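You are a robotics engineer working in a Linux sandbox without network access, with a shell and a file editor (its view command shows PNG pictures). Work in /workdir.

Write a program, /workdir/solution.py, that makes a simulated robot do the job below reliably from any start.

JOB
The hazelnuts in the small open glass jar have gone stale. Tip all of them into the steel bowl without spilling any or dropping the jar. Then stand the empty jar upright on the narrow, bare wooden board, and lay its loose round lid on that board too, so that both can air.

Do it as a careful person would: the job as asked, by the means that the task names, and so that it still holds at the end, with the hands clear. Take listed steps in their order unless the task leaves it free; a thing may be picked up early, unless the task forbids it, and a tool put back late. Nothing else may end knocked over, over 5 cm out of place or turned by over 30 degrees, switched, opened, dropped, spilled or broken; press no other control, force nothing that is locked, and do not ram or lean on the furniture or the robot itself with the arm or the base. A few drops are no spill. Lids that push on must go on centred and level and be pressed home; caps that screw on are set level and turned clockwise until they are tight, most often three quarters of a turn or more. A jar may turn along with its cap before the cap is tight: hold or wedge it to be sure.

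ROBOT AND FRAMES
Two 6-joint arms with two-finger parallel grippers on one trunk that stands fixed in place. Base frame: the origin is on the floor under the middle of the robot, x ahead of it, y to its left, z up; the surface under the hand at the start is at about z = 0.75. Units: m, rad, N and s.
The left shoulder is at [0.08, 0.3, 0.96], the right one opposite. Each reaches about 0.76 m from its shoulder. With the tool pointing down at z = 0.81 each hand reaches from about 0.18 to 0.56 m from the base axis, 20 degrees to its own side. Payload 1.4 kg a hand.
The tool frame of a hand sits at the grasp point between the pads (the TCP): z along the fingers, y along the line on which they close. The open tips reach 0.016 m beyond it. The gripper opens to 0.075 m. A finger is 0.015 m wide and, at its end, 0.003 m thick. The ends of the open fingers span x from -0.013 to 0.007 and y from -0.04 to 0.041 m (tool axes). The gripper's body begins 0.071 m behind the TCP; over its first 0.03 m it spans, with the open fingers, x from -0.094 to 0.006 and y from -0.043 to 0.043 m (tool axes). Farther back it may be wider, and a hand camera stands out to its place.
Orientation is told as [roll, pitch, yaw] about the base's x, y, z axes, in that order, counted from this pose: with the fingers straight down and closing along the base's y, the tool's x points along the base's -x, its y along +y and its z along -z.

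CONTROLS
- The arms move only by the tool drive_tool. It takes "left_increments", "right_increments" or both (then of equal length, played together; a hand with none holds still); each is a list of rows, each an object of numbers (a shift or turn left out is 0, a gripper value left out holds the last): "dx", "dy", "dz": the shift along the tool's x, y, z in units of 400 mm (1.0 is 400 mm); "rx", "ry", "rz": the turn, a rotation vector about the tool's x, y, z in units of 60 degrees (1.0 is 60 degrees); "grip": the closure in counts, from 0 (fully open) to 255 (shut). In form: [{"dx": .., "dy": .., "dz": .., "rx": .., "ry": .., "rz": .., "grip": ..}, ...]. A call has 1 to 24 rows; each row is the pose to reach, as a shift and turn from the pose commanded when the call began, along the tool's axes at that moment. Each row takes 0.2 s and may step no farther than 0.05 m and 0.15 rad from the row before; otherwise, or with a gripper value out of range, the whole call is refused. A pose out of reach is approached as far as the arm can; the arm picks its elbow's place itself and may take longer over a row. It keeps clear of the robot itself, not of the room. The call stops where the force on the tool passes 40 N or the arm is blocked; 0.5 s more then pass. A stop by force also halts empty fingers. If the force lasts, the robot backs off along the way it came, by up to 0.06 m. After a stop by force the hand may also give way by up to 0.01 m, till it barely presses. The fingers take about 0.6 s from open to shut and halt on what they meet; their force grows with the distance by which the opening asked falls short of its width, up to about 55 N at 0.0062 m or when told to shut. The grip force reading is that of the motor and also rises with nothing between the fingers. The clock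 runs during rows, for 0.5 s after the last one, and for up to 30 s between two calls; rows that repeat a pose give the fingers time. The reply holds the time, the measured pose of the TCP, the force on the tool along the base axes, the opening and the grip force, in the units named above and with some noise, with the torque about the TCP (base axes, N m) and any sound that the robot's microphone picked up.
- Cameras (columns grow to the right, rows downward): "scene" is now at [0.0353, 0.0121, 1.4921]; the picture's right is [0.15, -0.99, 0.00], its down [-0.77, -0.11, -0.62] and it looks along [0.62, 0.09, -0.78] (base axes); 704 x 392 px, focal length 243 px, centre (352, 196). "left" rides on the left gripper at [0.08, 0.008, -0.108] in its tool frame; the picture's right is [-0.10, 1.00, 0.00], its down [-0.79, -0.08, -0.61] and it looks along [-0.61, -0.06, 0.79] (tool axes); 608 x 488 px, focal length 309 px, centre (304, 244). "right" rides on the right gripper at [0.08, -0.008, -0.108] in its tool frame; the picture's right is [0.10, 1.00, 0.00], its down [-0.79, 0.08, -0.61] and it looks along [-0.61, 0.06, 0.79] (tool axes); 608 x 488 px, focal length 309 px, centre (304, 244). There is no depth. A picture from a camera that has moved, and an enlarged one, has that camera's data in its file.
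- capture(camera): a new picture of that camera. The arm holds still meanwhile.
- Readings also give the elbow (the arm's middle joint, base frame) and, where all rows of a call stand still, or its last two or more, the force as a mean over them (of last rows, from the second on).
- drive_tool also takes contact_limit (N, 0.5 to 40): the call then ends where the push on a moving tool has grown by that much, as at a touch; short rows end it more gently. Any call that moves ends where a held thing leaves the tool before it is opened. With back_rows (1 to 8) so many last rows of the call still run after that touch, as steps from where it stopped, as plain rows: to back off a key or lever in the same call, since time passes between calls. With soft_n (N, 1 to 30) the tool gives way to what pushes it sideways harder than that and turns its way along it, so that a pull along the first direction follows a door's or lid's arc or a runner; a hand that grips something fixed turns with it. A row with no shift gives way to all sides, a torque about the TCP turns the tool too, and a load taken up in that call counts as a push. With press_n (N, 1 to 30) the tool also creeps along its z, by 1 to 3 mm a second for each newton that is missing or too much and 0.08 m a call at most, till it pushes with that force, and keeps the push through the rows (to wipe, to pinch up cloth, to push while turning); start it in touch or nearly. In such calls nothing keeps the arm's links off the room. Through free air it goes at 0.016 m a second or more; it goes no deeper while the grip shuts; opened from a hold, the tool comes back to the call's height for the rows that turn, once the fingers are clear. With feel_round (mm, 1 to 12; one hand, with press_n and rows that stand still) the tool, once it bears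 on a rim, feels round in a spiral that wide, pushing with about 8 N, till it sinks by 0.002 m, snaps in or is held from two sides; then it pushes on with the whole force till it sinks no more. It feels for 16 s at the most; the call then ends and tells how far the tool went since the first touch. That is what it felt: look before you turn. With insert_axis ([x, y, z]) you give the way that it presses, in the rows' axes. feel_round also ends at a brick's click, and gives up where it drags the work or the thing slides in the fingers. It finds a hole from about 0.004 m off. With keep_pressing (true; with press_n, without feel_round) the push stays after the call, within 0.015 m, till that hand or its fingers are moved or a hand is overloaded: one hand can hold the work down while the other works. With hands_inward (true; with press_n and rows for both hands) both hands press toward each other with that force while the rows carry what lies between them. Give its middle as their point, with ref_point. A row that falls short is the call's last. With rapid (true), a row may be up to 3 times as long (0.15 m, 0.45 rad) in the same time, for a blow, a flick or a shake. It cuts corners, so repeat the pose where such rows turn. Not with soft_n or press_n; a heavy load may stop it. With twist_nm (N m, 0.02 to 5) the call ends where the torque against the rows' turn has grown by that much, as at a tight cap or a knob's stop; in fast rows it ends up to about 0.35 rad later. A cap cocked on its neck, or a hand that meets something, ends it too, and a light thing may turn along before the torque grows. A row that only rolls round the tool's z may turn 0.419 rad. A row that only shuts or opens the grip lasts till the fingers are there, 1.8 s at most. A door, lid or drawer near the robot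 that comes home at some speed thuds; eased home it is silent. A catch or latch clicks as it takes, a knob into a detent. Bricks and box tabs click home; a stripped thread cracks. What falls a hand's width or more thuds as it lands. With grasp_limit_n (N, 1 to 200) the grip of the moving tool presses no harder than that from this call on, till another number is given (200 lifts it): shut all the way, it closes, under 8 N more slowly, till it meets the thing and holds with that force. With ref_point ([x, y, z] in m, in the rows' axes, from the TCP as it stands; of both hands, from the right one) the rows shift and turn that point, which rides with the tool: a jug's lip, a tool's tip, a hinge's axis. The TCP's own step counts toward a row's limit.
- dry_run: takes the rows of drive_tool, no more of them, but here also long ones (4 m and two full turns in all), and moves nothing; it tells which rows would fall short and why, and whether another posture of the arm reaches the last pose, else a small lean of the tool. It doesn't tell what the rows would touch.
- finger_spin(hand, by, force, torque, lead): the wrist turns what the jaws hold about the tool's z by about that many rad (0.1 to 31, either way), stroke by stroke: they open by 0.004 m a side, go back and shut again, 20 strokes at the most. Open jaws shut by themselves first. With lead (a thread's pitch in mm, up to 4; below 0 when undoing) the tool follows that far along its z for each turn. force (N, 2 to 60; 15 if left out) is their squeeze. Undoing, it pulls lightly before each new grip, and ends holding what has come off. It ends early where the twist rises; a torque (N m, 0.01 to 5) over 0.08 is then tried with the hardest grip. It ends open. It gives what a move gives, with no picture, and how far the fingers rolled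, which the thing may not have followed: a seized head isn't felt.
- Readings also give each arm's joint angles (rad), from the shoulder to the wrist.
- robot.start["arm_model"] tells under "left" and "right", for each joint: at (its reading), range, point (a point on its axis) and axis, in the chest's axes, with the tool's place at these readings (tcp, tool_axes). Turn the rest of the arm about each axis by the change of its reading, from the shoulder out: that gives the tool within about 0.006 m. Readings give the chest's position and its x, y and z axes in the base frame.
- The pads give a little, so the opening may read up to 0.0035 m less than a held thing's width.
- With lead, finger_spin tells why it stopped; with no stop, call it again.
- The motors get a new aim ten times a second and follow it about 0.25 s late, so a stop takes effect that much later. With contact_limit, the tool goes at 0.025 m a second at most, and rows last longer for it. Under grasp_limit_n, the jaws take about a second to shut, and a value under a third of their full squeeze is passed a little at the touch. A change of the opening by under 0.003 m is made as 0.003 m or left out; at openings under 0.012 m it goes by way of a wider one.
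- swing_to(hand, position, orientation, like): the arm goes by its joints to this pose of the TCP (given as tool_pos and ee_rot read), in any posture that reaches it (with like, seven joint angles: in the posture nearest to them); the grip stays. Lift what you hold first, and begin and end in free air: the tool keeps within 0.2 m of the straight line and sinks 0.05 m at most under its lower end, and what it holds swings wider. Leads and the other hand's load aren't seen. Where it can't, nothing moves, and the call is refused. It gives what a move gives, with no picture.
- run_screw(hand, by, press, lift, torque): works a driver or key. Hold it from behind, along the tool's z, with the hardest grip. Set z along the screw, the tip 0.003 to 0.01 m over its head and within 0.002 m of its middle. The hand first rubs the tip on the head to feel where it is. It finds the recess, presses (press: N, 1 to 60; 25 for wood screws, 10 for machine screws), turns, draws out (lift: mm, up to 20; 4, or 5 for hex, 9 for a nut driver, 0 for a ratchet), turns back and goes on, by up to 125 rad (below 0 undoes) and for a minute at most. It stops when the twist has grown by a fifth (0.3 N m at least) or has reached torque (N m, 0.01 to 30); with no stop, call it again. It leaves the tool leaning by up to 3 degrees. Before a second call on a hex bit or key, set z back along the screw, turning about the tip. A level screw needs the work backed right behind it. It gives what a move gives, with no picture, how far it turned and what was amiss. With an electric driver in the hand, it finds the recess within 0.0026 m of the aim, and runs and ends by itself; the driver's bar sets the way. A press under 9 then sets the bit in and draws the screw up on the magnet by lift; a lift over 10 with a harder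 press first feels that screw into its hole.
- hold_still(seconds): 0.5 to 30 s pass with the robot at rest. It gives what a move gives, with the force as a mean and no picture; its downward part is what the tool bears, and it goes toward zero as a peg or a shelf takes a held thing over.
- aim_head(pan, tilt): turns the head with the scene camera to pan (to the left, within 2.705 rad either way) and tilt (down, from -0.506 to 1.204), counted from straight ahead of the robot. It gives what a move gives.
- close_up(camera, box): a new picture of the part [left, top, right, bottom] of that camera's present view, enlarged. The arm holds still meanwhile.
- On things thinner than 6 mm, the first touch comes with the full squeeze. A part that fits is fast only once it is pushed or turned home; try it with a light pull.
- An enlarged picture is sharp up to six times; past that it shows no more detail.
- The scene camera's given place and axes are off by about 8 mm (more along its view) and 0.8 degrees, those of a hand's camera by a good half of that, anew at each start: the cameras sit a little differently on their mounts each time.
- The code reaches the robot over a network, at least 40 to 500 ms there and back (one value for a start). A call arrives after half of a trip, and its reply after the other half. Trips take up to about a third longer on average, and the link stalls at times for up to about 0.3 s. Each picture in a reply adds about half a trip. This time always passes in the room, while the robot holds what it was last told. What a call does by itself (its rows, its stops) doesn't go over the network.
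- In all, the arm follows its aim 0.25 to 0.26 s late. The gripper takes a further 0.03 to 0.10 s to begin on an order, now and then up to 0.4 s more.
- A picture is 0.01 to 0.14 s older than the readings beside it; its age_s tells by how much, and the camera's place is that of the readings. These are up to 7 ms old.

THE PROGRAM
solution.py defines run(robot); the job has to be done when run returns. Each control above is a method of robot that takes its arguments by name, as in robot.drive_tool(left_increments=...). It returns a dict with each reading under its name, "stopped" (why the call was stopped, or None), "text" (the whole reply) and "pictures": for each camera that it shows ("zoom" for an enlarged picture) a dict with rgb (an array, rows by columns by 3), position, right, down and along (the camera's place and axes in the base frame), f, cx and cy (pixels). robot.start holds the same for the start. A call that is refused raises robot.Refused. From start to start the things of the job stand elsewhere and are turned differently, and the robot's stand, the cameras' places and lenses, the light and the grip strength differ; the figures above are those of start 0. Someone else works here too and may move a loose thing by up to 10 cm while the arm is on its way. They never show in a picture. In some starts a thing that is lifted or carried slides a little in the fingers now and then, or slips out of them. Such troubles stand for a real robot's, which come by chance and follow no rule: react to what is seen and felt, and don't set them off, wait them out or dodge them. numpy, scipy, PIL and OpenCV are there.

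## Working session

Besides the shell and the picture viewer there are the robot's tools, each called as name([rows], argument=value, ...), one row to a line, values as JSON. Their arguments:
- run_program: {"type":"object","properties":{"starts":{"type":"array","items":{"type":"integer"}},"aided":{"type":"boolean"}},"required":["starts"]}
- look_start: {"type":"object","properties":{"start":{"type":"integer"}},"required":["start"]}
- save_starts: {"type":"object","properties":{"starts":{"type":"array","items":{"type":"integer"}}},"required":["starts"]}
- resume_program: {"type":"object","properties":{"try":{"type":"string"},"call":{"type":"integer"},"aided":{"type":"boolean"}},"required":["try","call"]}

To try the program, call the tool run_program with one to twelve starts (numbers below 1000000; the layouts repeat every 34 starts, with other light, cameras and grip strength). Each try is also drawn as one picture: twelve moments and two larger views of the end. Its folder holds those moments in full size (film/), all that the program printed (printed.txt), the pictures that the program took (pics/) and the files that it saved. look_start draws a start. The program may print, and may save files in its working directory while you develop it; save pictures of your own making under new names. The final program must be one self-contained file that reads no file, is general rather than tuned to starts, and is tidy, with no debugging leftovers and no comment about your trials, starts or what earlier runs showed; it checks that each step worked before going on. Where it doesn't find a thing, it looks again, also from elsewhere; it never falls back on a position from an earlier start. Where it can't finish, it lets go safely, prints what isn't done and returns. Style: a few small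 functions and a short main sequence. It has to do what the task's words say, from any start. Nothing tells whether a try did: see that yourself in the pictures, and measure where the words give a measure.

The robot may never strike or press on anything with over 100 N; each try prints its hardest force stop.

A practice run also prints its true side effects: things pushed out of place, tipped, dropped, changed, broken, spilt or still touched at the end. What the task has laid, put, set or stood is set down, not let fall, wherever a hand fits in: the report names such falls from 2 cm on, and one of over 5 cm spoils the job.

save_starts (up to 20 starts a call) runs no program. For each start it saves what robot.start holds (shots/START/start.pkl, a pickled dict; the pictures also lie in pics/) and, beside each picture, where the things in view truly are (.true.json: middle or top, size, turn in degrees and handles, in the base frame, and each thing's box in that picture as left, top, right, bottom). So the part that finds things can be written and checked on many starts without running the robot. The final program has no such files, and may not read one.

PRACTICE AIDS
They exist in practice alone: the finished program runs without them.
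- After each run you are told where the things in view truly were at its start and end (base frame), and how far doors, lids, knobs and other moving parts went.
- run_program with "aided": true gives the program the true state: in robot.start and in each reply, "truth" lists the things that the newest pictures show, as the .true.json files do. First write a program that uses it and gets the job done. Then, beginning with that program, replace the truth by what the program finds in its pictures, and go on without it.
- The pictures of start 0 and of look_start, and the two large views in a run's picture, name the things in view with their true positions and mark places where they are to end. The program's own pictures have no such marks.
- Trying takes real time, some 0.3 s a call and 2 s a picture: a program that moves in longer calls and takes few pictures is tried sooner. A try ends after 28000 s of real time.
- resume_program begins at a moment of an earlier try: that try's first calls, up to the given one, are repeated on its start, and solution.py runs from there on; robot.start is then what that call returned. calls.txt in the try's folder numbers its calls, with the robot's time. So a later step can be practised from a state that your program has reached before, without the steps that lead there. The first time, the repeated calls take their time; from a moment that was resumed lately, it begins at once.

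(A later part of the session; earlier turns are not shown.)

run_program(starts=[42,43,44,50,52,57,62,38,39,47,55,58], aided=true)

```text
start 42: the program ran to its end; ended at 279 s after 185 calls; force stops 0; side effects: none; picture: runs/014_start42/film.png
truly, at the start (base frame, m): hazelnuts jar middle [0.648, 0.067, 0.807], turned -179.0 degrees; mixing bowl middle [0.546, 0.254, 0.801], turned 2.0 degrees; serving board middle [0.739, -0.142, 0.756], turned -128.0 degrees; lid middle [0.508, -0.15, 0.757], turned -180.0 degrees
truly, at the end (base frame, m): hazelnuts jar middle [0.744, -0.131, 0.819], turned 141.0 degrees; mixing bowl middle [0.546, 0.254, 0.801], turned 2.0 degrees; serving board middle [0.739, -0.142, 0.756], turned -128.0 degrees; lid middle [0.686, -0.197, 0.769], turned -174.0 degrees
Done: the hazelnuts are in the bowl, and the jar and its lid are on the board.

start 43: the program ran to its end; ended at 372 s after 233 calls; force stops 0; side effects: none; picture: runs/014_start43/film.png
truly, at the start (base frame, m): hazelnuts jar middle [0.593, -0.008, 0.807], turned 134.0 degrees; mixing bowl middle [0.666, 0.31, 0.801], turned -32.0 degrees; serving board middle [0.552, -0.203, 0.756], turned -7.0 degrees; lid middle [0.397, 0.001, 0.757], turned 135.0 degrees
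truly, at the end (base frame, m): hazelnuts jar middle [0.597, -0.206, 0.819], turned 116.0 degrees; mixing bowl middle [0.666, 0.31, 0.801], turned -32.0 degrees; serving board middle [0.552, -0.203, 0.756], turned -7.0 degrees; lid middle [0.49, -0.191, 0.769], turned 99.0 degrees
Trouble: the left arm was stopped: stopped in row 8 (left hand): the arm was blocked (hand on something outside); the commanded pose is now the measured one.
Trouble: the left arm was stopped: stopped in row 17 (left hand): the arm was blocked; the commanded pose is now the measured one.
Trouble: the fingers did not get round the jar.
Trouble: the left arm was stopped: stopped in row 14 (left hand): the arm was blocked; the commanded pose is now the measured one.
Done: the hazelnuts are in the bowl, and the jar and its lid are on the board.

start 44: the program ran to its end; ended at 462 s after 251 calls; force stops 0; side effects: none; picture: runs/014_start44/film.png
truly, at the start (base frame, m): hazelnuts jar middle [0.584, -0.015, 0.807], turned -28.0 degrees; mixing bowl middle [0.635, 0.201, 0.801], turned -16.0 degrees; serving board middle [0.602, -0.212, 0.756], turned 134.0 degrees; lid middle [0.429, -0.25, 0.757], turned -180.0 degrees
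truly, at the end (base frame, m): hazelnuts jar middle [0.639, -0.245, 0.819], turned -52.0 degrees; mixing bowl middle [0.635, 0.201, 0.801], turned -16.0 degrees; serving board middle [0.602, -0.212, 0.756], turned 134.0 degrees; lid middle [0.554, -0.176, 0.769], turned 141.0 degrees
Trouble: the right arm was stopped: stopped in row 23 (right hand): the arm was blocked; the commanded pose is now the measured one.
Trouble: the right arm was stopped: stopped in row 23 (right hand): the arm was blocked; the commanded pose is now the measured one.
Done: the hazelnuts are in the bowl, and the jar and its lid are on the board.

start 50: the program ran to its end; ended at 206 s after 145 calls; force stops 0; side effects: none; picture: runs/014_start50/film.png
truly, at the start (base frame, m): hazelnuts jar middle [0.509, -0.066, 0.807], turned -91.0 degrees; mixing bowl middle [0.63, 0.131, 0.801], turned -41.0 degrees; serving board middle [0.757, -0.166, 0.756], turned 88.0 degrees; lid middle [0.541, -0.3, 0.757], turned -180.0 degrees
truly, at the end (base frame, m): hazelnuts jar middle [0.754, -0.115, 0.819], turned -109.0 degrees; mixing bowl middle [0.63, 0.131, 0.801], turned -41.0 degrees; serving board middle [0.757, -0.166, 0.756], turned 88.0 degrees; lid middle [0.731, -0.253, 0.769], turned -174.0 degrees
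Done: the hazelnuts are in the bowl, and the jar and its lid are on the board.

start 52: the program ran to its end; ended at 459 s after 263 calls; force stops 0; side effects: none; picture: runs/014_start52/film.png
truly, at the start (base frame, m): hazelnuts jar middle [0.409, 0.084, 0.807], turned 166.0 degrees; mixing bowl middle [0.803, 0.074, 0.801], turned 161.0 degrees; serving board middle [0.628, -0.232, 0.756], turned -149.0 degrees; lid middle [0.332, -0.135, 0.757], turned 135.0 degrees
truly, at the end (base frame, m): hazelnuts jar middle [0.459, 0.054, 0.807], turned 169.0 degrees; mixing bowl middle [0.803, 0.074, 0.801], turned 161.0 degrees; serving board middle [0.628, -0.232, 0.756], turned -149.0 degrees; lid middle [0.332, -0.135, 0.757], turned 135.0 degrees
Trouble: the left arm was stopped: stopped in row 23 (left hand): the arm was blocked; the commanded pose is now the measured one.
Trouble: the left arm was stopped: stopped in row 22 (left hand): the arm was blocked; the commanded pose is now the measured one.
Trouble: the bowl is not under the jar.
Trouble: the bowl is not under the jar.
Trouble: the bowl is not under the jar.
Not done: tipping the hazelnuts into the bowl, putting the jar on the board, putting the lid on the board

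start 57: the program ran to its end; ended at 294 s after 196 calls; force stops 0; side effects: none; picture: runs/014_start57/film.png
truly, at the start (base frame, m): hazelnuts jar middle [0.696, -0.042, 0.807], turned -168.0 degrees; mixing bowl middle [0.622, 0.213, 0.801], turned 141.0 degrees; serving board middle [0.782, -0.233, 0.756], turned 166.0 degrees; lid middle [0.578, -0.2, 0.757], turned -180.0 degrees
truly, at the end (base frame, m): hazelnuts jar middle [0.792, -0.235, 0.819], turned 170.0 degrees; mixing bowl middle [0.622, 0.213, 0.801], turned 142.0 degrees; serving board middle [0.782, -0.233, 0.756], turned 166.0 degrees; lid middle [0.713, -0.222, 0.769], turned 174.0 degrees
Done: the hazelnuts are in the bowl, and the jar and its lid are on the board.

start 62: the program ran to its end; ended at 249 s after 180 calls; force stops 0; side effects: none; picture: runs/014_start62/film.png
truly, at the start (base frame, m): hazelnuts jar middle [0.584, -0.199, 0.807], turned 88.0 degrees; mixing bowl middle [0.7, 0.181, 0.801], turned -91.0 degrees; serving board middle [0.79, -0.271, 0.756], turned -155.0 degrees; lid middle [0.53, -0.311, 0.757], turned -180.0 degrees
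truly, at the end (base frame, m): hazelnuts jar middle [0.787, -0.27, 0.819], turned 76.0 degrees; mixing bowl middle [0.7, 0.181, 0.801], turned -91.0 degrees; serving board middle [0.79, -0.271, 0.756], turned -155.0 degrees; lid middle [0.711, -0.298, 0.769], turned -180.0 degrees
Done: the hazelnuts are in the bowl, and the jar and its lid are on the board.

start 38: the program ran to its end; ended at 412 s after 259 calls; force stops 0; side effects: none; picture: runs/014_start38/film.png
truly, at the start (base frame, m): hazelnuts jar middle [0.472, -0.205, 0.807], turned 83.0 degrees; mixing bowl middle [0.527, 0.19, 0.801], turned -71.0 degrees; serving board middle [0.658, -0.249, 0.756], turned -12.0 degrees; lid middle [0.48, -0.31, 0.757], turned -180.0 degrees
truly, at the end (base frame, m): hazelnuts jar middle [0.594, -0.229, 0.819], turned 78.0 degrees; mixing bowl middle [0.527, 0.19, 0.801], turned -71.0 degrees; serving board middle [0.658, -0.249, 0.756], turned -12.0 degrees; lid middle [0.725, -0.263, 0.769], turned -162.0 degrees
Trouble: the right arm was stopped: stopped in row 9 (right hand): the arm was blocked; the commanded pose is now the measured one.
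Trouble: the bowl is not under the jar.
Trouble: the right arm was stopped: stopped in row 23 (right hand): the arm was blocked; the commanded pose is now the measured one.
Done: the hazelnuts are in the bowl, and the jar and its lid are on the board.

start 39: the program ran to its end; ended at 211 s after 146 calls; force stops 0; side effects: none; picture: runs/014_start39/film.png
truly, at the start (base frame, m): hazelnuts jar middle [0.481, -0.095, 0.807], turned 57.0 degrees; mixing bowl middle [0.6, 0.113, 0.801], turned -175.0 degrees; serving board middle [0.694, -0.145, 0.756], turned 101.0 degrees; lid middle [0.43, -0.297, 0.757], turned -180.0 degrees
truly, at the end (base frame, m): hazelnuts jar middle [0.681, -0.084, 0.819], turned 57.0 degrees; mixing bowl middle [0.6, 0.113, 0.801], turned -175.0 degrees; serving board middle [0.694, -0.145, 0.756], turned 101.0 degrees; lid middle [0.703, -0.211, 0.769], turned -175.0 degrees
Done: the hazelnuts are in the bowl, and the jar and its lid are on the board.

start 47: the program ran to its end; ended at 217 s after 145 calls; force stops 0; side effects: none; picture: runs/014_start47/film.png
truly, at the start (base frame, m): hazelnuts jar middle [0.513, -0.049, 0.807], turned -74.0 degrees; mixing bowl middle [0.701, 0.303, 0.801], turned -176.0 degrees; serving board middle [0.73, -0.145, 0.756], turned 90.0 degrees; lid middle [0.544, -0.15, 0.757], turned -180.0 degrees
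truly, at the end (base frame, m): hazelnuts jar middle [0.719, -0.08, 0.819], turned -81.0 degrees; mixing bowl middle [0.701, 0.303, 0.801], turned -176.0 degrees; serving board middle [0.73, -0.145, 0.756], turned 90.0 degrees; lid middle [0.726, -0.205, 0.769], turned 174.0 degrees
Done: the hazelnuts are in the bowl, and the jar and its lid are on the board.

start 55: the program ran to its end; ended at 216 s after 145 calls; force stops 0; side effects: none; picture: runs/014_start55/film.png
truly, at the start (base frame, m): hazelnuts jar middle [0.521, 0.012, 0.807], turned -142.0 degrees; mixing bowl middle [0.622, 0.253, 0.801], turned 154.0 degrees; serving board middle [0.757, -0.182, 0.756], turned 158.0 degrees; lid middle [0.579, -0.2, 0.757], turned -180.0 degrees
truly, at the end (base frame, m): hazelnuts jar middle [0.777, -0.189, 0.819], turned -167.0 degrees; mixing bowl middle [0.622, 0.253, 0.801], turned 154.0 degrees; serving board middle [0.757, -0.182, 0.756], turned 158.0 degrees; lid middle [0.682, -0.159, 0.769], turned 180.0 degrees
Done: the hazelnuts are in the bowl, and the jar and its lid are on the board.

start 58: the program ran to its end; ended at 217 s after 146 calls; force stops 0; side effects: none; picture: runs/014_start58/film.png
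truly, at the start (base frame, m): hazelnuts jar middle [0.511, -0.027, 0.807], turned -110.0 degrees; mixing bowl middle [0.62, 0.161, 0.801], turned 75.0 degrees; serving board middle [0.734, -0.283, 0.756], turned -79.0 degrees; lid middle [0.599, -0.25, 0.757], turned -180.0 degrees
truly, at the end (base frame, m): hazelnuts jar middle [0.751, -0.345, 0.819], turned -146.0 degrees; mixing bowl middle [0.62, 0.161, 0.801], turned 75.0 degrees; serving board middle [0.734, -0.283, 0.756], turned -79.0 degrees; lid middle [0.726, -0.219, 0.769], turned 180.0 degrees
Done: the hazelnuts are in the bowl, and the jar and its lid are on the board.
```

```bash
cd /workdir && cat runs/014_start43/log.txt | cut -c1-260
```

```text
[10 13s] track jar [ 0.58  -0.008  0.75 ] 0.40
[11 13s] track bowl [0.647 0.307 0.75 ] 0.42
[12 13s] track lid [ 0.386 -0.002  0.75 ] 0.56
[13 13s] track board [ 0.542 -0.203  0.75 ] 0.40
[14 13s] pouring with left 147
[17 30s] sight bowl [  7.6   0.3 -18.2] [2.2 4.3] 0.45
[17 30s]    offset [ 0.3 -1.3 -0.5 -0.4  0.7 -1.7] bias [15.9 -1.9  0. ] dz -0.2
[20 37s] sight jar [ -9.3 -13.5  -5.8] [-5.7 -0.7] 0.23
[20 37s]    offset [-0.5 -2.2 -0.3  1.  -0.5 -6.5] bias [  7.1 -14.5   0. ] dz -3.7
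[24 44s] sight jar [-16.5  -3.   -7. ] [-3.4  3.4] 0.21
[24 44s]    offset [-0.5 -3.1  0.1  1.3 -2.3 -9.3] bias [ -4.6 -12.    0. ] dz -4.8
[25 48s]    ! stopped in row 8 (left hand): the arm was blocked (hand on something outside); the commanded pose is now the measured one
[25 48s] Trouble: the left arm was stopped: stopped in row 8 (left hand): the arm was blocked (hand on something outside); the commanded pose is now the measured one.
[27 54s]    ! stopped in row 17 (left hand): the arm was blocked; the commanded pose is now the measured one
[27 54s] Trouble: the left arm was stopped: stopped in row 17 (left hand): the arm was blocked; the commanded pose is now the measured one.
[32 60s] track jar [ 0.576 -0.02   0.75 ] 0.40
[33 60s] track bowl [0.643 0.294 0.75 ] 0.41
[34 60s] track lid [ 0.381 -0.014  0.75 ] 0.56
[35 60s] track board [ 0.538 -0.215  0.75 ] 0.40
[36 60s] direct inf staged Carry(cost=np.float64(7.195436530435989), side='right', dip=55, spot=array([ 0.48 , -0.096,  0.75 ]))
[40 74s] sight jar [18.9 21.9 12.2] [ 2.3 -2.2] 0.45
[40 74s]    offset [ 0.   0.3  0.5  1.8  0.4 -0.8] bias [3.7 1.8 0. ] dz -0.0
[44 80s] sight jar [ 2.4 -4.1 -1.4] [-2.2  0.4] 0.41
[44 80s]    offset [0.1 0.4 0.6 1.1 0.4 1. ] bias [7.8 1.  0. ] dz -0.7
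[48 84s] sight jar [ 0.3  0.3 -0.2] [ 0.7 -0.7] 0.41
[48 84s]    offset [0.2 0.3 0.5 1.5 0.6 0.9] bias [6.5 0.6 0. ] dz -0.2
[49 87s] down [-0.5 -1.7  3. ]
[51 90s] down [-0.   2.3 -3.4]
[53 92s] width 0.0653
[55 95s] lifted, weight 3.33
[57 98s] hover [ 0.48  -0.096  0.75 ] lean 0 cost 6.9 weight 4.21
[63 104s] touch [ 2.4 -1.1 -0.4] lags [3.1 2.7 2.7 1.3 4.  7.6]
[71 118s] track jar [ 0.488 -0.099  0.75 ] 0.37
[72 118s] track bowl [0.654 0.307 0.75 ] 0.40
[73 118s] track lid [ 0.393 -0.001  0.75 ] 0.56
[74 118s] track board [ 0.549 -0.203  0.75 ] 0.38
[75 118s] pouring with left 154
[78 128s] sight bowl [-2.2  7.5  6.2] [-1.1  2.7] 0.45
[78 128s]    offset [-0.6 -3.2  0.7  0.9 -1.6 -8.7] bias [3.5 2.  0. ] dz 3.6
[81 136s] sight jar [14.  -8.2 14.2] [4.3 5.5] 0.37
[81 136s]    offset [ -1.7  -3.    0.9   0.   -2.3 -10.7] bias [ 12.  -13.7   0. ] dz 8.7
[85 141s] sight jar [ 4.6 -4.7 10. ] [3.4 3.1] 0.34
[85 141s]    offset [ -2.   -2.6   1.   -0.6  -2.5 -11.1] bias [ 15.6 -20.8   0. ] dz 6.6
[89 146s] sight jar [ 5.9 -3.3  5.7] [3.4 3.4] 0.31
[89 146s]    offset [ -2.1  -2.3   0.8  -0.8  -2.4 -10.9] bias [ 20.8 -25.6   0. ] dz 3.9
[90 149s] down [ 1.3  1.2 -0.6]
[92 152s] down [11.5 -2.  -3.2]
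[92 152s] Trouble: the fingers did not get round the jar.
[94 154s]    ! left hand out of reach, approached as far as the arm can: row 5 (row 5: the arm can't take that pose from this posture; short by 0.012 m and 0.0 rad)
[95 158s]    ! left hand out of reach, approached as far as the arm can: row 13 (row 13: joint 4 at its end (1 is at the shoulder); short by 0.019 m and 0.052 rad) / stopped in row 14 (left hand): the arm was blocke
[95 158s] Trouble: the left arm was stopped: stopped in row 14 (left hand): the arm was blocked; the commanded pose is now the measured one.
[100 165s] track jar [ 0.49  -0.121  0.75 ] 0.36
[101 165s] track bowl [0.669 0.281 0.75 ] 0.41
[102 165s] track lid [ 0.407 -0.028  0.75 ] 0.56
[103 165s] track board [ 0.564 -0.229  0.75 ] 0.40
[104 165s] pouring with left 154
[107 175s] sight bowl [-9.9 16.1  1.8] [-1.   2.5] 0.45
[107 175s]    offset [ -2.1  -2.3   1.   -1.1  -1.9 -10.4] bias [ 11.5 -12.2   0. ] dz 1.0
[110 183s] sight jar [-4.  -4.3  5.6] [5.5 4.5] 0.35
[110 183s]    offset [ -1.8  -2.    0.8  -1.3  -1.9 -10. ] bias [ 10.9 -14.4   0. ] dz 4.3
[114 187s] sight jar [ 2.9 -2.5  3.8] [3.4 1.8] 0.31
[114 187s]    offset [-1.7 -1.9  0.7 -1.4 -1.9 -9.8] bias [ 14.6 -16.4   0. ] dz 3.2
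[118 192s] sight jar [ 0.8 -0.3  2. ] [3.4 2.2] 0.30
[118 192s]    offset [-1.6 -1.8  0.7 -1.6 -1.8 -9.5] bias [ 16.  -16.3   0. ] dz 1.7
[119 195s] down [ 1.3  2.2 -0.9]
[121 197s] down [ 8.2 -3.7 -1.9]
[123 199s] width 0.0697
[125 202s] lifted, weight 3.96
[127 208s] pour cost 5.4 knots 11 weight 3.78
[129 210s] under 0.19 [15. -6.  5.]
[135 228s] nuts 0.0033 ring 0.34 [  -1.   -3.    1.   -7.  -15. -150.]
[138 242s] hover [ 0.485 -0.111  0.75 ] lean 0 cost 6.5 weight 2.97
[139 242s] track board [ 0.558 -0.219  0.75 ] 0.34
[143 247s] touch [0.1 0.7 3.2] lags [-3.9 -1.9 -1.4  3.2]
[152 262s] track jar [ 0.478 -0.11   0.75 ] 0.37
[153 262s] track bowl [0.663 0.29  0.75 ] 0.42
[154 262s] track lid [ 0.402 -0.018  0.75 ] 0.57
[155 262s] track board [ 0.558 -0.22   0.75 ] 0.38
[156 262s] margins [-0.05, -0.132]
[156 262s] carry jar 3.1 ('right', 55, array([ 0.60590402, -0.22517041,  0.762     ]))
[159 274s] sight jar [-12.9  20.2  -0.8] [ 1.  -1.8] 0.41
[159 274s]    offset [0.5 0.4 0.3 2.  0.8 1. ] bias [1.4 5.  0. ] dz -0.7
[163 279s] sight jar [-1.4  0.  -0.5] [-0.9 -0.4] 0.40
[163 279s]    offset [0.6 0.4 0.2 2.1 0.7 1.2] bias [-0.6  6.9  0. ] dz -0.3
[167 283s] sight jar [-0.1 -0.3  0.2] [0.3 0.6] 0.39
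[167 283s]    offset [0.7 0.5 0.1 2.  0.7 1.1] bias [-0.5  7.3  0. ] dz 0.3
[168 286s] down [ 2.3  1.2 -1.2]
[170 288s] down [-1.7 -0.4 -0.7]
[172 290s] width 0.0653
[174 293s] lifted, weight 2.75
[176 298s] hover [ 0.589 -0.202  0.762] lean 0 cost 2.8 weight 2.88
[177 298s] track board [ 0.542 -0.195  0.75 ] 0.29
[182 303s] touch [-1.   1.2 -0.7] lags [-1.3 -2.2 -1.4 -0.6  3.3]
[190 317s] track jar [ 0.595 -0.203  0.75 ] 0.36
[191 317s] track bowl [0.647 0.314 0.75 ] 0.40
[192 317s] track lid [0.385 0.005 0.75 ] 0.56
[193 317s] track board [ 0.542 -0.195  0.75 ] 0.30
[194 317s] margins [0.049, -0.131]
[194 317s] carry lid 1.8 ('right', 60, array([ 0.47834126, -0.18791638,  0.762     ]))
[198 329s] sight lid [-2.8  3.5  2.5] [1.3 0.1] 0.59
[198 329s]    offset [1.  0.3 0.3 2.2 1.4 1.9] bias [-4.1  9.3  0. ] dz 2.2
[202 333s] sight lid [0.8 0.5 1. ] [ 1.2 -0.4] 0.59
[202 333s]    offset [1.1 0.3 0.3 2.4 1.6 2. ] bias [-4.5  9.3  0. ] dz 1.0
[206 338s] sight lid [ 0.4 -1.6  3.1] [ 1.  -0.1] 0.59
[206 338s]    offset [1.1 0.3 0.3 2.5 1.7 2. ] bias [-4.3  7.2  0. ] dz 2.9
[207 340s] down [-1.6  1.5 -0.5]
[209 342s] down [1.9 1.2 0.5]
[211 345s] width 0.0563
[213 347s] lifted, weight 0.59
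[215 351s] hover [ 0.475 -0.188  0.762] lean 0 cost 1.2 weight 0.00
[216 351s] track board [ 0.542 -0.197  0.75 ] 0.17
[221 357s] touch [1.6 0.9 0.2] lags [-0.2 -1.6 -2.1  1.   4.2]
[229 369s] track jar [ 0.592 -0.203  0.75 ] 0.36
[230 369s] track bowl [0.643 0.313 0.75 ] 0.41
[231 369s] track lid [ 0.484 -0.189  0.75 ] 0.48
[232 369s] track board [ 0.538 -0.196  0.75 ] 0.29
[233 369s] margins [0.048, 0.047]
[233 369s] Done: the hazelnuts are in the bowl, and the jar and its lid are on the board.
[233 369s] real 1822s
```

```bash
cd /workdir && cat runs/014_start52/log.txt | cut -c1-260
```

```text
[10 14s] track jar [0.395 0.078 0.75 ] 0.37
[11 14s] track bowl [0.795 0.071 0.75 ] 0.46
[12 14s] track lid [ 0.32  -0.145  0.75 ] 0.52
[13 14s] track board [ 0.623 -0.241  0.75 ] 0.40
[14 14s] direct 9.3 staged Carry(cost=np.float64(10.02070814762063), side='right', dip=55, spot=array([ 0.384, -0.032,  0.75 ]))
[14 14s] pouring with left 154
[18 34s] sight bowl [13.4 -3.9 10.3] [-0.5 -3. ] 0.53
[18 34s]    offset [ 0.  -0.3  0.2  2.4  0.1 -0.4] bias [ 0.3 -0.2  0. ] dz -0.8
[22 44s] sight jar [3.4 8.2 8.2] [ 5.3 -0.6] 0.32
[22 44s]    offset [ 0.2 -0.   0.3  1.8 -1.  -1.4] bias [ 4.2 11.4  0. ] dz 2.3
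[26 49s] sight jar [ 1.1 -3.7 -0.9] [ 3.4 -1.7] 0.32
[26 49s]    offset [ 0.2 -0.   0.4  1.7 -0.8 -1.2] bias [5.3 7.5 0. ] dz -0.4
[30 53s] sight jar [ 0.5 -0.1 -0.8] [ 3.3 -0.7] 0.32
[30 53s]    offset [ 0.3 -0.   0.5  1.5 -0.6 -1.1] bias [6.  7.6 0. ] dz -0.5
[31 56s] down [-0.3  2.5  1. ]
[33 59s] down [ 1.5 -3.2  0.4]
[35 61s] width 0.0675
[37 64s] lifted, weight 3.03
[39 71s] pour cost 8.3 knots 11 weight 3.22
[41 72s] under 0.15 [-3.  0.  2.]
[43 81s]    ! stopped in row 23 (left hand): the arm was blocked; the commanded pose is now the measured one
[44 86s] Trouble: the left arm was stopped: stopped in row 23 (left hand): the arm was blocked; the commanded pose is now the measured one.
[46 92s] hover [0.401 0.086 0.75 ] lean 0 cost 1.1 weight 3.08
[53 99s] touch [ 9.8 -2.3 -0. ] lags [ 4.2  4.2  5.1  5.2  6.1  7.7 12. ]
[62 114s] track jar [0.414 0.084 0.75 ] 0.39
[63 114s] track bowl [0.8   0.078 0.75 ] 0.42
[64 114s] track lid [ 0.326 -0.137  0.75 ] 0.53
[65 114s] track board [ 0.628 -0.234  0.75 ] 0.42
[66 114s] direct 9.4 staged Carry(cost=np.float64(10.114487180033993), side='right', dip=55, spot=array([0.352, 0.   , 0.75 ]))
[66 114s] pouring with left 154
[70 128s] sight bowl [ 0.7 -1.6 -0.1] [-0.1 -1.2] 0.49
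[70 128s]    offset [ 0.3 -0.1  0.4  2.  -0.8 -1.3] bias [5.3 7.2 0. ] dz -0.7
[74 138s] sight jar [3.8 2.3 1.6] [1.6 1.2] 0.38
[74 138s]    offset [ 0.5  0.1  0.2  1.8 -0.6 -1.2] bias [10.   9.4  0. ] dz -0.2
[78 143s] sight jar [ 0.8  2.3 -1.3] [-0.4  1. ] 0.35
[78 143s]    offset [ 0.5  0.2 -0.1  1.8 -0.6 -1.2] bias [11.4 10.9  0. ] dz -1.1
[82 148s] sight jar [-0.2 -1.3 -1.4] [-0.4 -1.9] 0.35
[82 148s]    offset [ 0.4  0.3 -0.1  1.9 -0.7 -1.2] bias [11.3  9.3  0. ] dz -1.2
[83 151s] down [ 2.4  0.5 -1.6]
[85 153s] down [1.4 1.2 1.3]
[87 156s] width 0.0655
[89 159s] lifted, weight 3.24
[91 164s] pour cost 8.4 knots 11 weight 2.99
[93 165s] under 0.13 [-6.  2.  1.]
[96 180s]    ! stopped in row 22 (left hand): the arm was blocked; the commanded pose is now the measured one
[97 185s] Trouble: the left arm was stopped: stopped in row 22 (left hand): the arm was blocked; the commanded pose is now the measured one.
[99 190s] hover [0.42  0.085 0.75 ] lean 0 cost 1.1 weight 0.79
[106 198s] touch [ 9.1 -5.1 -0.6] lags [ 3.9  3.5  4.2  5.9  5.5  8.  11.4]
[115 215s] track jar [0.44 0.07 0.75] 0.38
[116 215s] track bowl [0.806 0.079 0.75 ] 0.44
[117 215s] track lid [ 0.331 -0.135  0.75 ] 0.52
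[118 215s] track board [ 0.634 -0.232  0.75 ] 0.37
[119 215s] direct 9.6 staged Carry(cost=np.float64(10.34303370415165), side='left', dip=55, spot=array([0.352, 0.   , 0.75 ]))
[119 215s] pouring with left 154
[123 229s] sight bowl [-3.4 -0.6 -0. ] [-0.2 -0.9] 0.49
[123 229s]    offset [ 0.4  0.3 -0.2  2.  -0.7 -1.2] bias [7.5 8.9 0. ] dz -0.4
[127 239s] sight jar [ 2.9  0.7 -1.4] [1.1 0.2] 0.37
[127 239s]    offset [ 0.4  0.3 -0.2  2.  -0.7 -1.2] bias [10.5  9.3  0. ] dz -1.2
[131 244s] sight jar [0.2 2.  0.3] [-3.2  0.3] 0.34
[131 244s]    offset [ 0.4  0.4 -0.3  2.  -0.7 -1.2] bias [11. 11.  0.] dz 0.3
[135 249s] sight jar [-0.   0.3  0.2] [-2.3 -0.1] 0.35
[135 249s]    offset [ 0.4  0.4 -0.4  2.  -0.7 -1.1] bias [11.1 11.2  0. ] dz 0.2
[136 252s] down [ 3.9  1.  -2.8]
[138 254s] down [0.7 2.2 0.6]
[140 257s] width 0.0652
[142 260s] lifted, weight 3.26
[144 265s] pour cost 8.5 knots 11 weight 3.11
[146 266s] under 0.11 [-6. -2. -1.]
[146 266s] Trouble: the bowl is not under the jar.
[148 272s] hover [0.44  0.072 0.75 ] lean 0 cost 1.1 weight 3.60
[155 280s] touch [ 5.1 -3.1 -0.4] lags [ 4.7  4.8  4.6  4.   4.1  8.3 11.6]
[164 297s] track jar [0.447 0.068 0.75 ] 0.40
[165 297s] track bowl [0.805 0.081 0.75 ] 0.45
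[166 297s] track lid [ 0.331 -0.134  0.75 ] 0.53
[167 297s] track board [ 0.634 -0.23   0.75 ] 0.41
[168 297s] direct 9.5 staged Carry(cost=np.float64(10.293329998569734), side='left', dip=55, spot=array([0.352, 0.   , 0.75 ]))
[168 297s] pouring with left 154
[172 310s] sight bowl [-3.1 -2.5 -0.6] [-0.5 -0.6] 0.49
[172 310s]    offset [ 0.4  0.4 -0.4  2.1 -0.7 -1. ] bias [8.  8.8 0. ] dz -0.7
[176 321s] sight jar [ 2.4 -0.8  0.6] [0.1 2.9] 0.37
[176 321s]    offset [ 0.4  0.4 -0.4  2.  -0.7 -1.1] bias [10.4  8.   0. ] dz 0.5
[180 326s] sight jar [ 1.4  3.3 -1.2] [ 0.3 -1.1] 0.35
[180 326s]    offset [ 0.4  0.4 -0.5  2.1 -0.8 -1.1] bias [11.9 11.1  0. ] dz -1.1
[184 330s] sight jar [ 0.1 -0.4  0.4] [-1.2  1. ] 0.34
[184 330s]    offset [ 0.4  0.5 -0.5  2.1 -0.8 -1.1] bias [12.1 10.5  0. ] dz 0.4
[185 333s] down [ 2.8  0.3 -2.1]
[187 335s] down [ 0.6 -0.5 -0.1]
[189 338s] width 0.0652
[191 341s] lifted, weight 3.06
[193 346s] pour cost 8.5 knots 11 weight 3.21
[195 348s] under 0.12 [-7. -3. -3.]
[195 348s] Trouble: the bowl is not under the jar.
[197 354s] hover [0.448 0.067 0.75 ] lean 0 cost 1.1 weight 3.52
[203 360s] touch [ 3.5 -2.7  1.2] lags [2.2 3.  2.3 3.4 5.9 9.2]
[212 377s] track jar [0.452 0.063 0.75 ] 0.39
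[213 377s] track bowl [0.807 0.08  0.75 ] 0.44
[214 377s] track lid [ 0.333 -0.134  0.75 ] 0.53
[215 377s] track board [ 0.635 -0.231  0.75 ] 0.41
[216 377s] direct 9.6 staged Carry(cost=np.float64(10.365088556025654), side='left', dip=55, spot=array([0.352, 0.   , 0.75 ]))
[216 377s] pouring with left 154
[220 390s] sight bowl [-3.3 -2.8 -2. ] [-0.2 -0.7] 0.50
[220 390s]    offset [ 0.4  0.5 -0.6  2.1 -0.8 -1. ] bias [9.  8.2 0. ] dz -1.9
[224 401s] sight jar [1.  0.1 1.1] [1.3 1. ] 0.37
[224 401s]    offset [ 0.5  0.5 -0.5  2.1 -0.7 -1. ] bias [9.9 8.3 0. ] dz 1.0
[228 405s] sight jar [ 1.   2.1 -0. ] [-1.3  1.1] 0.35
[228 405s]    offset [ 0.4  0.5 -0.6  2.1 -0.8 -1. ] bias [11.  10.3  0. ] dz -0.0
[232 410s] sight jar [ 0.7  0.3 -0.3] [-1.1 -1.4] 0.34
[232 410s]    offset [ 0.4  0.5 -0.6  2.1 -0.8 -1. ] bias [11.8 10.5  0. ] dz -0.3
[233 413s] down [-0.4  0.2 -0.6]
[235 416s] down [ 2.5  2.9 -0.4]
[237 418s] width 0.0652
[239 421s] lifted, weight 3.15
[241 426s] pour cost 9.0 knots 11 weight 2.77
[243 427s] under 0.12 [  5.  -8. -10.]
[243 427s] Trouble: the bowl is not under the jar.
[245 433s] hover [0.452 0.063 0.75 ] lean 0 cost 1.1 weight 3.39
[250 438s] touch [ 3.9 -3.   1.5] lags [ 0.6  0.6 -1.   2.2  5.5]
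[259 456s] track jar [0.457 0.059 0.75 ] 0.39
[260 456s] track bowl [0.806 0.08  0.75 ] 0.44
[261 456s] track lid [ 0.332 -0.134  0.75 ] 0.53
[262 456s] track board [ 0.634 -0.231  0.75 ] 0.41
[263 456s] Not done: tipping the hazelnuts into the bowl, putting the jar on the board, putting the lid on the board
[263 456s] real 2621s
```

```bash
cd /workdir && for s in 44 38; do echo == $s; grep -v "track\|down \[" runs/014_start$s/log.txt | cut -c1-220; done
```

```text
== 44
[14 15s] direct 11.3 staged Carry(cost=np.float64(10.690579911167681), side='right', dip=55, spot=array([ 0.512, -0.352,  0.75 ]))
[18 39s] sight jar [-9.8 14.3  6.9] [ 3.2 -0.5] 0.39
[18 39s]    offset [-0.5  0.4  0.2  0.6  1.3 -2.1] bias [-8.3  0.3  0. ] dz -0.1
[22 45s] sight jar [-0.6  2.9 -1.1] [ 0.6 -1.4] 0.37
[22 45s]    offset [-0.6  0.2  0.2  1.5  1.2 -1.9] bias [-11.7   1.    0. ] dz -0.7
[26 50s] sight jar [-0.5 -1.6  1.6] [-0.9 -1.4] 0.38
[26 50s]    offset [-0.7  0.2  0.2  1.7  1.1 -1.1] bias [-13.5  -0.6   0. ] dz 1.0
[31 59s] width 0.0674
[33 62s] lifted, weight 4.07
[35 67s] hover [ 0.512 -0.352  0.75 ] lean 0 cost 10.3 weight 4.05
[40 73s] touch [2.5 0.2 1.7] lags [ 1.1  0.2 -0.6  1.8  5.7]
[52 86s] pouring with right 154
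[56 102s] sight bowl [ 3.2 -2.   4.8] [ 1.2 -0.4] 0.44
[56 102s]    offset [-0.6  0.2  0.2  2.2  0.4 -2.3] bias [-15.7  -0.4   0. ] dz 2.4
[60 113s] sight jar [-8.3 -1.4 -1.1] [-1.5  1.9] 0.35
[60 113s]    offset [-0.   0.   0.3  2.5  0.2 -2.6] bias [-24.2   3.1   0. ] dz 0.3
[64 118s] sight jar [1.8 1.5 0.2] [-0.3  2.3] 0.32
[64 118s]    offset [ 0.   0.1  0.2  2.5  0.2 -2.7] bias [-22.3   4.9   0. ] dz 0.2
[68 124s] sight jar [-0.1 -0.4  1. ] [-1.9  1.2] 0.31
[68 124s]    offset [ 0.   0.1  0.2  2.5  0.2 -2.6] bias [-22.4   4.8   0. ] dz 0.8
[73 132s] width 0.0674
[75 135s] lifted, weight 3.33
[77 141s] pour cost 6.9 knots 11 weight 3.52
[79 143s] under 0.19 [2. 2. 4.]
[81 152s]    ! stopped in row 23 (right hand): the arm was blocked; the commanded pose is now the measured one
[82 156s] Trouble: the right arm was stopped: stopped in row 23 (right hand): the arm was blocked; the commanded pose is now the measured one.
[84 163s] hover [ 0.508 -0.342  0.75 ] lean 0 cost 1.1 weight 0.00
[91 171s] touch [4.9 0.3 2.3] lags [10.9  9.2  9.1  8.9 10.2 10.6 14.3]
[104 186s] pouring with right 154
[108 202s] sight bowl [1.5 0.9 0.6] [ 0.2 -0.4] 0.44
[108 202s]    offset [ 0.1  0.1  0.2  2.6  0.2 -2.6] bias [-21.4   5.6   0. ] dz 0.3
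[112 213s] sight jar [-1.8 -1.8  0.5] [-0.6  3.2] 0.34
[112 213s]    offset [ 0.1  0.   0.3  2.6  0.2 -2.7] bias [-23.3   4.3   0. ] dz 0.5
[116 219s] sight jar [ 1.3  2.3 -0.1] [1.7 1.2] 0.31
[116 219s]    offset [ 0.1  0.1  0.3  2.6  0.2 -2.7] bias [-21.9   6.4   0. ] dz -0.0
[120 224s] sight jar [ 0.2 -0.3  0.3] [-0.1  1. ] 0.31
[120 224s]    offset [ 0.1  0.1  0.3  2.5  0.2 -2.8] bias [-21.6   5.9   0. ] dz 0.3
[125 233s] width 0.0674
[127 236s] lifted, weight 3.32
[129 242s] pour cost 6.9 knots 11 weight 2.66
[131 243s] under 0.17 [-0.  1.  7.]
[133 253s]    ! stopped in row 23 (right hand): the arm was blocked; the commanded pose is now the measured one
[134 257s] Trouble: the right arm was stopped: stopped in row 23 (right hand): the arm was blocked; the commanded pose is now the measured one.
[136 264s] hover [ 0.523 -0.342  0.75 ] lean 0 cost 1.1 weight 0.00
[143 272s] touch [2.2 0.3 0.7] lags [ 8.4  7.   7.3  6.7  7.1  9.5 12.7]
[156 288s] pouring with right 154
[160 302s] sight bowl [-2.2  1.   0.7] [0.3 0. ] 0.47
[160 302s]    offset [ 0.   0.1  0.2  2.6  0.2 -2.8] bias [-23.4   6.1   0. ] dz 0.5
[164 313s] sight jar [ 0.8 -3.2  1.4] [-1.7  4.1] 0.34
[164 313s]    offset [ 0.   0.   0.3  2.6  0.2 -2.8] bias [-22.8   3.1   0. ] dz 1.3
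[168 319s] sight jar [ 1.2  2.7 -0.3] [-0.9  1. ] 0.31
[168 319s]    offset [ 0.   0.   0.3  2.5  0.2 -2.8] bias [-21.6   5.6   0. ] dz -0.3
[172 324s] sight jar [ 0.4 -0.6  0.1] [0.1 2.1] 0.31
[172 324s]    offset [-0.   0.   0.3  2.5  0.1 -2.9] bias [-21.2   5.    0. ] dz 0.1
[177 332s] width 0.0675
[179 335s] lifted, weight 3.05
[181 342s] pour cost 6.9 knots 11 weight 2.81
[183 343s] under 0.16 [ 2. -0.  3.]
[189 362s] nuts 0.0002 ring 0.35 [  0.   1.  -1. -75.  16. -11.]
[192 375s] hover [ 0.625 -0.247  0.762] lean 0 cost 3.8 weight 3.79
[198 382s] touch [1.4 1.4 0.4] lags [-0.6  1.5  0.6  1.5  4.4]
[211 399s] margins [0.048, -0.1]
[211 399s] carry lid 1.9 ('right', 60, array([ 0.54735026, -0.1672458 ,  0.762     ]))
[214 409s] sight lid [-4.7 -0.8 -1.5] [-0.6  0.4] 0.54
[214 409s]    offset [-0.   0.1  0.1  2.6  0.2 -2.8] bias [-25.1   4.2   0. ] dz -1.1
[218 414s] sight lid [ 0.6  0.2 -1.9] [-0.5  0.1] 0.57
[218 414s]    offset [-0.   0.2 -0.   2.7  0.2 -2.7] bias [-23.9   4.4   0. ] dz -1.7
[222 420s] sight lid [-0.  -1.8 -1.6] [-1.3  0.6] 0.57
[222 420s]    offset [-0.   0.3 -0.1  2.7  0.2 -2.6] bias [-23.4   2.6   0. ] dz -1.5
[227 428s] width 0.0563
[229 431s] lifted, weight 0.00
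[231 435s] hover [ 0.545 -0.17   0.762] lean 0 cost 1.2 weight 0.28
[238 443s] touch [-1.7 -1.1 -3.2] lags [-0.1 -0.4 -1.5 -1.6  0.8  4.8]
[251 458s] margins [0.047, 0.04]
[251 458s] Done: the hazelnuts are in the bowl, and the jar and its lid are on the board.
[251 458s] real 2549s
== 38
[14 12s] pouring with right 154
[18 32s] sight bowl [ 3.3 20.8 20. ] [ 3.7 -1.1] 0.44
[18 32s]    offset [-0.3  0.6  0.6  1.9  1.  -1.3] bias [-0.8  2.4  0. ] dz 0.0
[21 40s] sight jar [ -1.5 -21.2 -10.6] [6.9 1.2] 0.28
[21 40s]    offset [0.3 0.5 0.  3.3 3.3 1.1] bias [  1.7 -17.1   0. ] dz 0.7
[25 44s] sight jar [-5.9  5.8  6.9] [-1.  -3.3] 0.28
[25 44s]    offset [ 0.1  0.6 -0.3  3.6  2.4 -0.3] bias [ -4.  -11.2   0. ] dz 4.4
[29 48s] sight jar [-0.1  1.6  3. ] [-2.1 -1. ] 0.26
[29 48s]    offset [ 0.1  0.7 -0.3  3.6  2.1 -0.5] bias [-4.2 -9.4  0. ] dz 2.0
[34 54s] width 0.0655
[36 56s] lifted, weight 3.22
[38 62s] pour cost 5.4 knots 11 weight 4.17
[40 63s] under 0.18 [ 4. 13. -0.]
[41 66s]    ! stopped in row 9 (right hand): the arm was blocked; the commanded pose is now the measured one
[42 69s] Trouble: the right arm was stopped: stopped in row 9 (right hand): the arm was blocked; the commanded pose is now the measured one.
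[44 75s] hover [ 0.46  -0.208  0.75 ] lean 0 cost 1.1 weight 6.57
[49 79s] touch [7.8 9.  3.3] lags [2.  2.1 0.6 4.7 7.3]
[62 94s] pouring with right 154
[66 106s] sight bowl [ 0.7  8.  -2.9] [-0.8  0.2] 0.44
[66 106s]    offset [-0.1  0.8 -0.7  3.9  2.2 -0.3] bias [-1.9 -2.9  0. ] dz -1.9
[69 114s] sight jar [  2.6 -15.1  -2.3] [ 6.6 -1.9] 0.28
[69 114s]    offset [-0.1  0.8 -0.8  4.   2.3 -0.3] bias [  1.  -18.4   0. ] dz -1.4
[73 118s] sight jar [-3.   6.6  2.9] [-2.2 -2.5] 0.29
[73 118s]    offset [-0.2  0.8 -0.9  4.1  2.2 -0.5] bias [ -1.9 -12.    0. ] dz 2.3
[77 121s] sight jar [-0.6  2.2  3.9] [-0.3 -2.3] 0.28
[77 121s]    offset [-0.2  0.9 -0.9  4.1  2.  -0.8] bias [ -2.4 -10.    0. ] dz 3.2
[82 128s] width 0.0655
[84 130s] lifted, weight 3.32
[86 136s] pour cost 5.4 knots 11 weight 4.54
[88 138s] under 0.12 [ 2. 14. -1.]
[88 138s] Trouble: the bowl is not under the jar.
[90 144s] hover [ 0.476 -0.196  0.75 ] lean 0 cost 1.1 weight 4.17
[95 148s] touch [3.4 2.  4. ] lags [1.9 3.1 3.4 4.  8. ]
[108 163s] pouring with right 154
[112 175s] sight bowl [ 4.8  7.2 -5.5] [0.6 0.4] 0.45
[112 175s]    offset [-0.2  1.  -1.4  4.5  2.  -1.1] bias [ 2.6 -2.6  0. ] dz -4.6
[115 182s] sight jar [-3.  -8.4  6.8] [3.6 3.4] 0.30
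[115 182s]    offset [-0.2  1.2 -1.5  4.3  2.  -1.1] bias [  0.  -10.2   0. ] dz 6.0
[119 186s] sight jar [0.4 0.6 4.2] [3.4 0.7] 0.28
[119 186s]    offset [-0.2  1.3 -1.6  4.3  2.  -1.2] bias [ 0.7 -9.3  0. ] dz 3.7
[123 190s] sight jar [-0.8  0.7  3.6] [3.4 1.4] 0.27
[123 190s]    offset [-0.1  1.4 -1.7  4.2  2.  -1.2] bias [ 0.2 -8.3  0. ] dz 3.2
[128 197s] width 0.0653
[130 199s] lifted, weight 3.18
[132 205s] pour cost 5.4 knots 11 weight 4.85
[134 206s] under 0.14 [ 1. 17. -1.]
[137 220s]    ! stopped in row 23 (right hand): the arm was blocked; the commanded pose is now the measured one
[138 225s] Trouble: the right arm was stopped: stopped in row 23 (right hand): the arm was blocked; the commanded pose is now the measured one.
[140 231s] hover [ 0.483 -0.192  0.75 ] lean 0 cost 1.1 weight 4.04
[145 235s] touch [7.2 6.5 4.4] lags [3.3 3.8 4.2 4.6 8.4]
[158 250s] pouring with right 154
[162 262s] sight bowl [-1.9  6.  -1.9] [-1.2  0.2] 0.43
[162 262s]    offset [-0.3  1.6 -2.1  4.4  2.1 -1. ] bias [ 0.4 -3.   0. ] dz -1.5
[165 270s] sight jar [ 1.4 -6.8  6.4] [2.9 1.3] 0.30
[165 270s]    offset [-0.2  1.7 -2.2  4.3  2.1 -1. ] bias [ 2.1 -9.3  0. ] dz 5.8
[169 274s] sight jar [-0.2  0.2  1.7] [2.8 0. ] 0.29
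[169 274s]    offset [-0.2  1.8 -2.2  4.3  2.1 -1.1] bias [ 2.  -8.9  0. ] dz 1.5
[173 277s] sight jar [-0.1  0.3  1.6] [ 0.3 -1.5] 0.27
[173 277s]    offset [-0.3  1.8 -2.3  4.3  2.  -1.2] bias [ 1.9 -8.7  0. ] dz 1.5
[178 284s] width 0.0653
[180 286s] lifted, weight 3.09
[182 292s] pour cost 5.3 knots 11 weight 3.51
[184 293s] under 0.13 [ 5.  9. -0.]
[190 311s] nuts 0.0057 ring 0.35 [ -1.   1.  -1. -86.  18. -42.]
[193 323s] hover [ 0.586 -0.237  0.762] lean 0 cost 5.3 weight 3.40
[201 344s] hover [ 0.586 -0.237  0.762] lean 0 cost 5.3 weight 3.62
[205 347s] touch [0.5 0.9 1.6] lags [-3.4 -0.2 -0.5  1.6]
[218 361s] margins [0.046, -0.044]
[218 361s] carry lid 3.4 ('right', 50, array([ 0.70910589, -0.27412394,  0.762     ]))
[221 369s] sight lid [-4.9 -8.2 -2.9] [-0.7  1.4] 0.58
[221 369s]    offset [-0.3  1.5 -2.   4.2  1.8 -0.9] bias [ -3.9 -15.4   0. ] dz -2.7
[225 373s] sight lid [ 2.5 -1.7 -4.1] [0.1 1.1] 0.56
[225 373s]    offset [-0.2  1.1 -1.4  4.   1.5 -1.1] bias [ -3.3 -16.    0. ] dz -3.7
[229 377s] sight lid [ 0.8 -0.6 -4.3] [ 0.5 -0. ] 0.55
[229 377s]    offset [-0.3  0.8 -1.   3.9  1.3 -1.3] bias [ -4.  -16.2   0. ] dz -4.1
[234 383s] width 0.056
[236 385s] lifted, weight 0.15
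[238 391s] hover [ 0.705 -0.272  0.762] lean 0 cost 2.1 weight 0.25
[246 397s] touch [ 6.3  1.1 -3.4] lags [3.  5.4 2.5 4.1 2.6 7.2 8.6]
[259 410s] margins [0.046, 0.049]
[259 410s] Done: the hazelnuts are in the bowl, and the jar and its lid are on the board.
[259 410s] real 1379s
```

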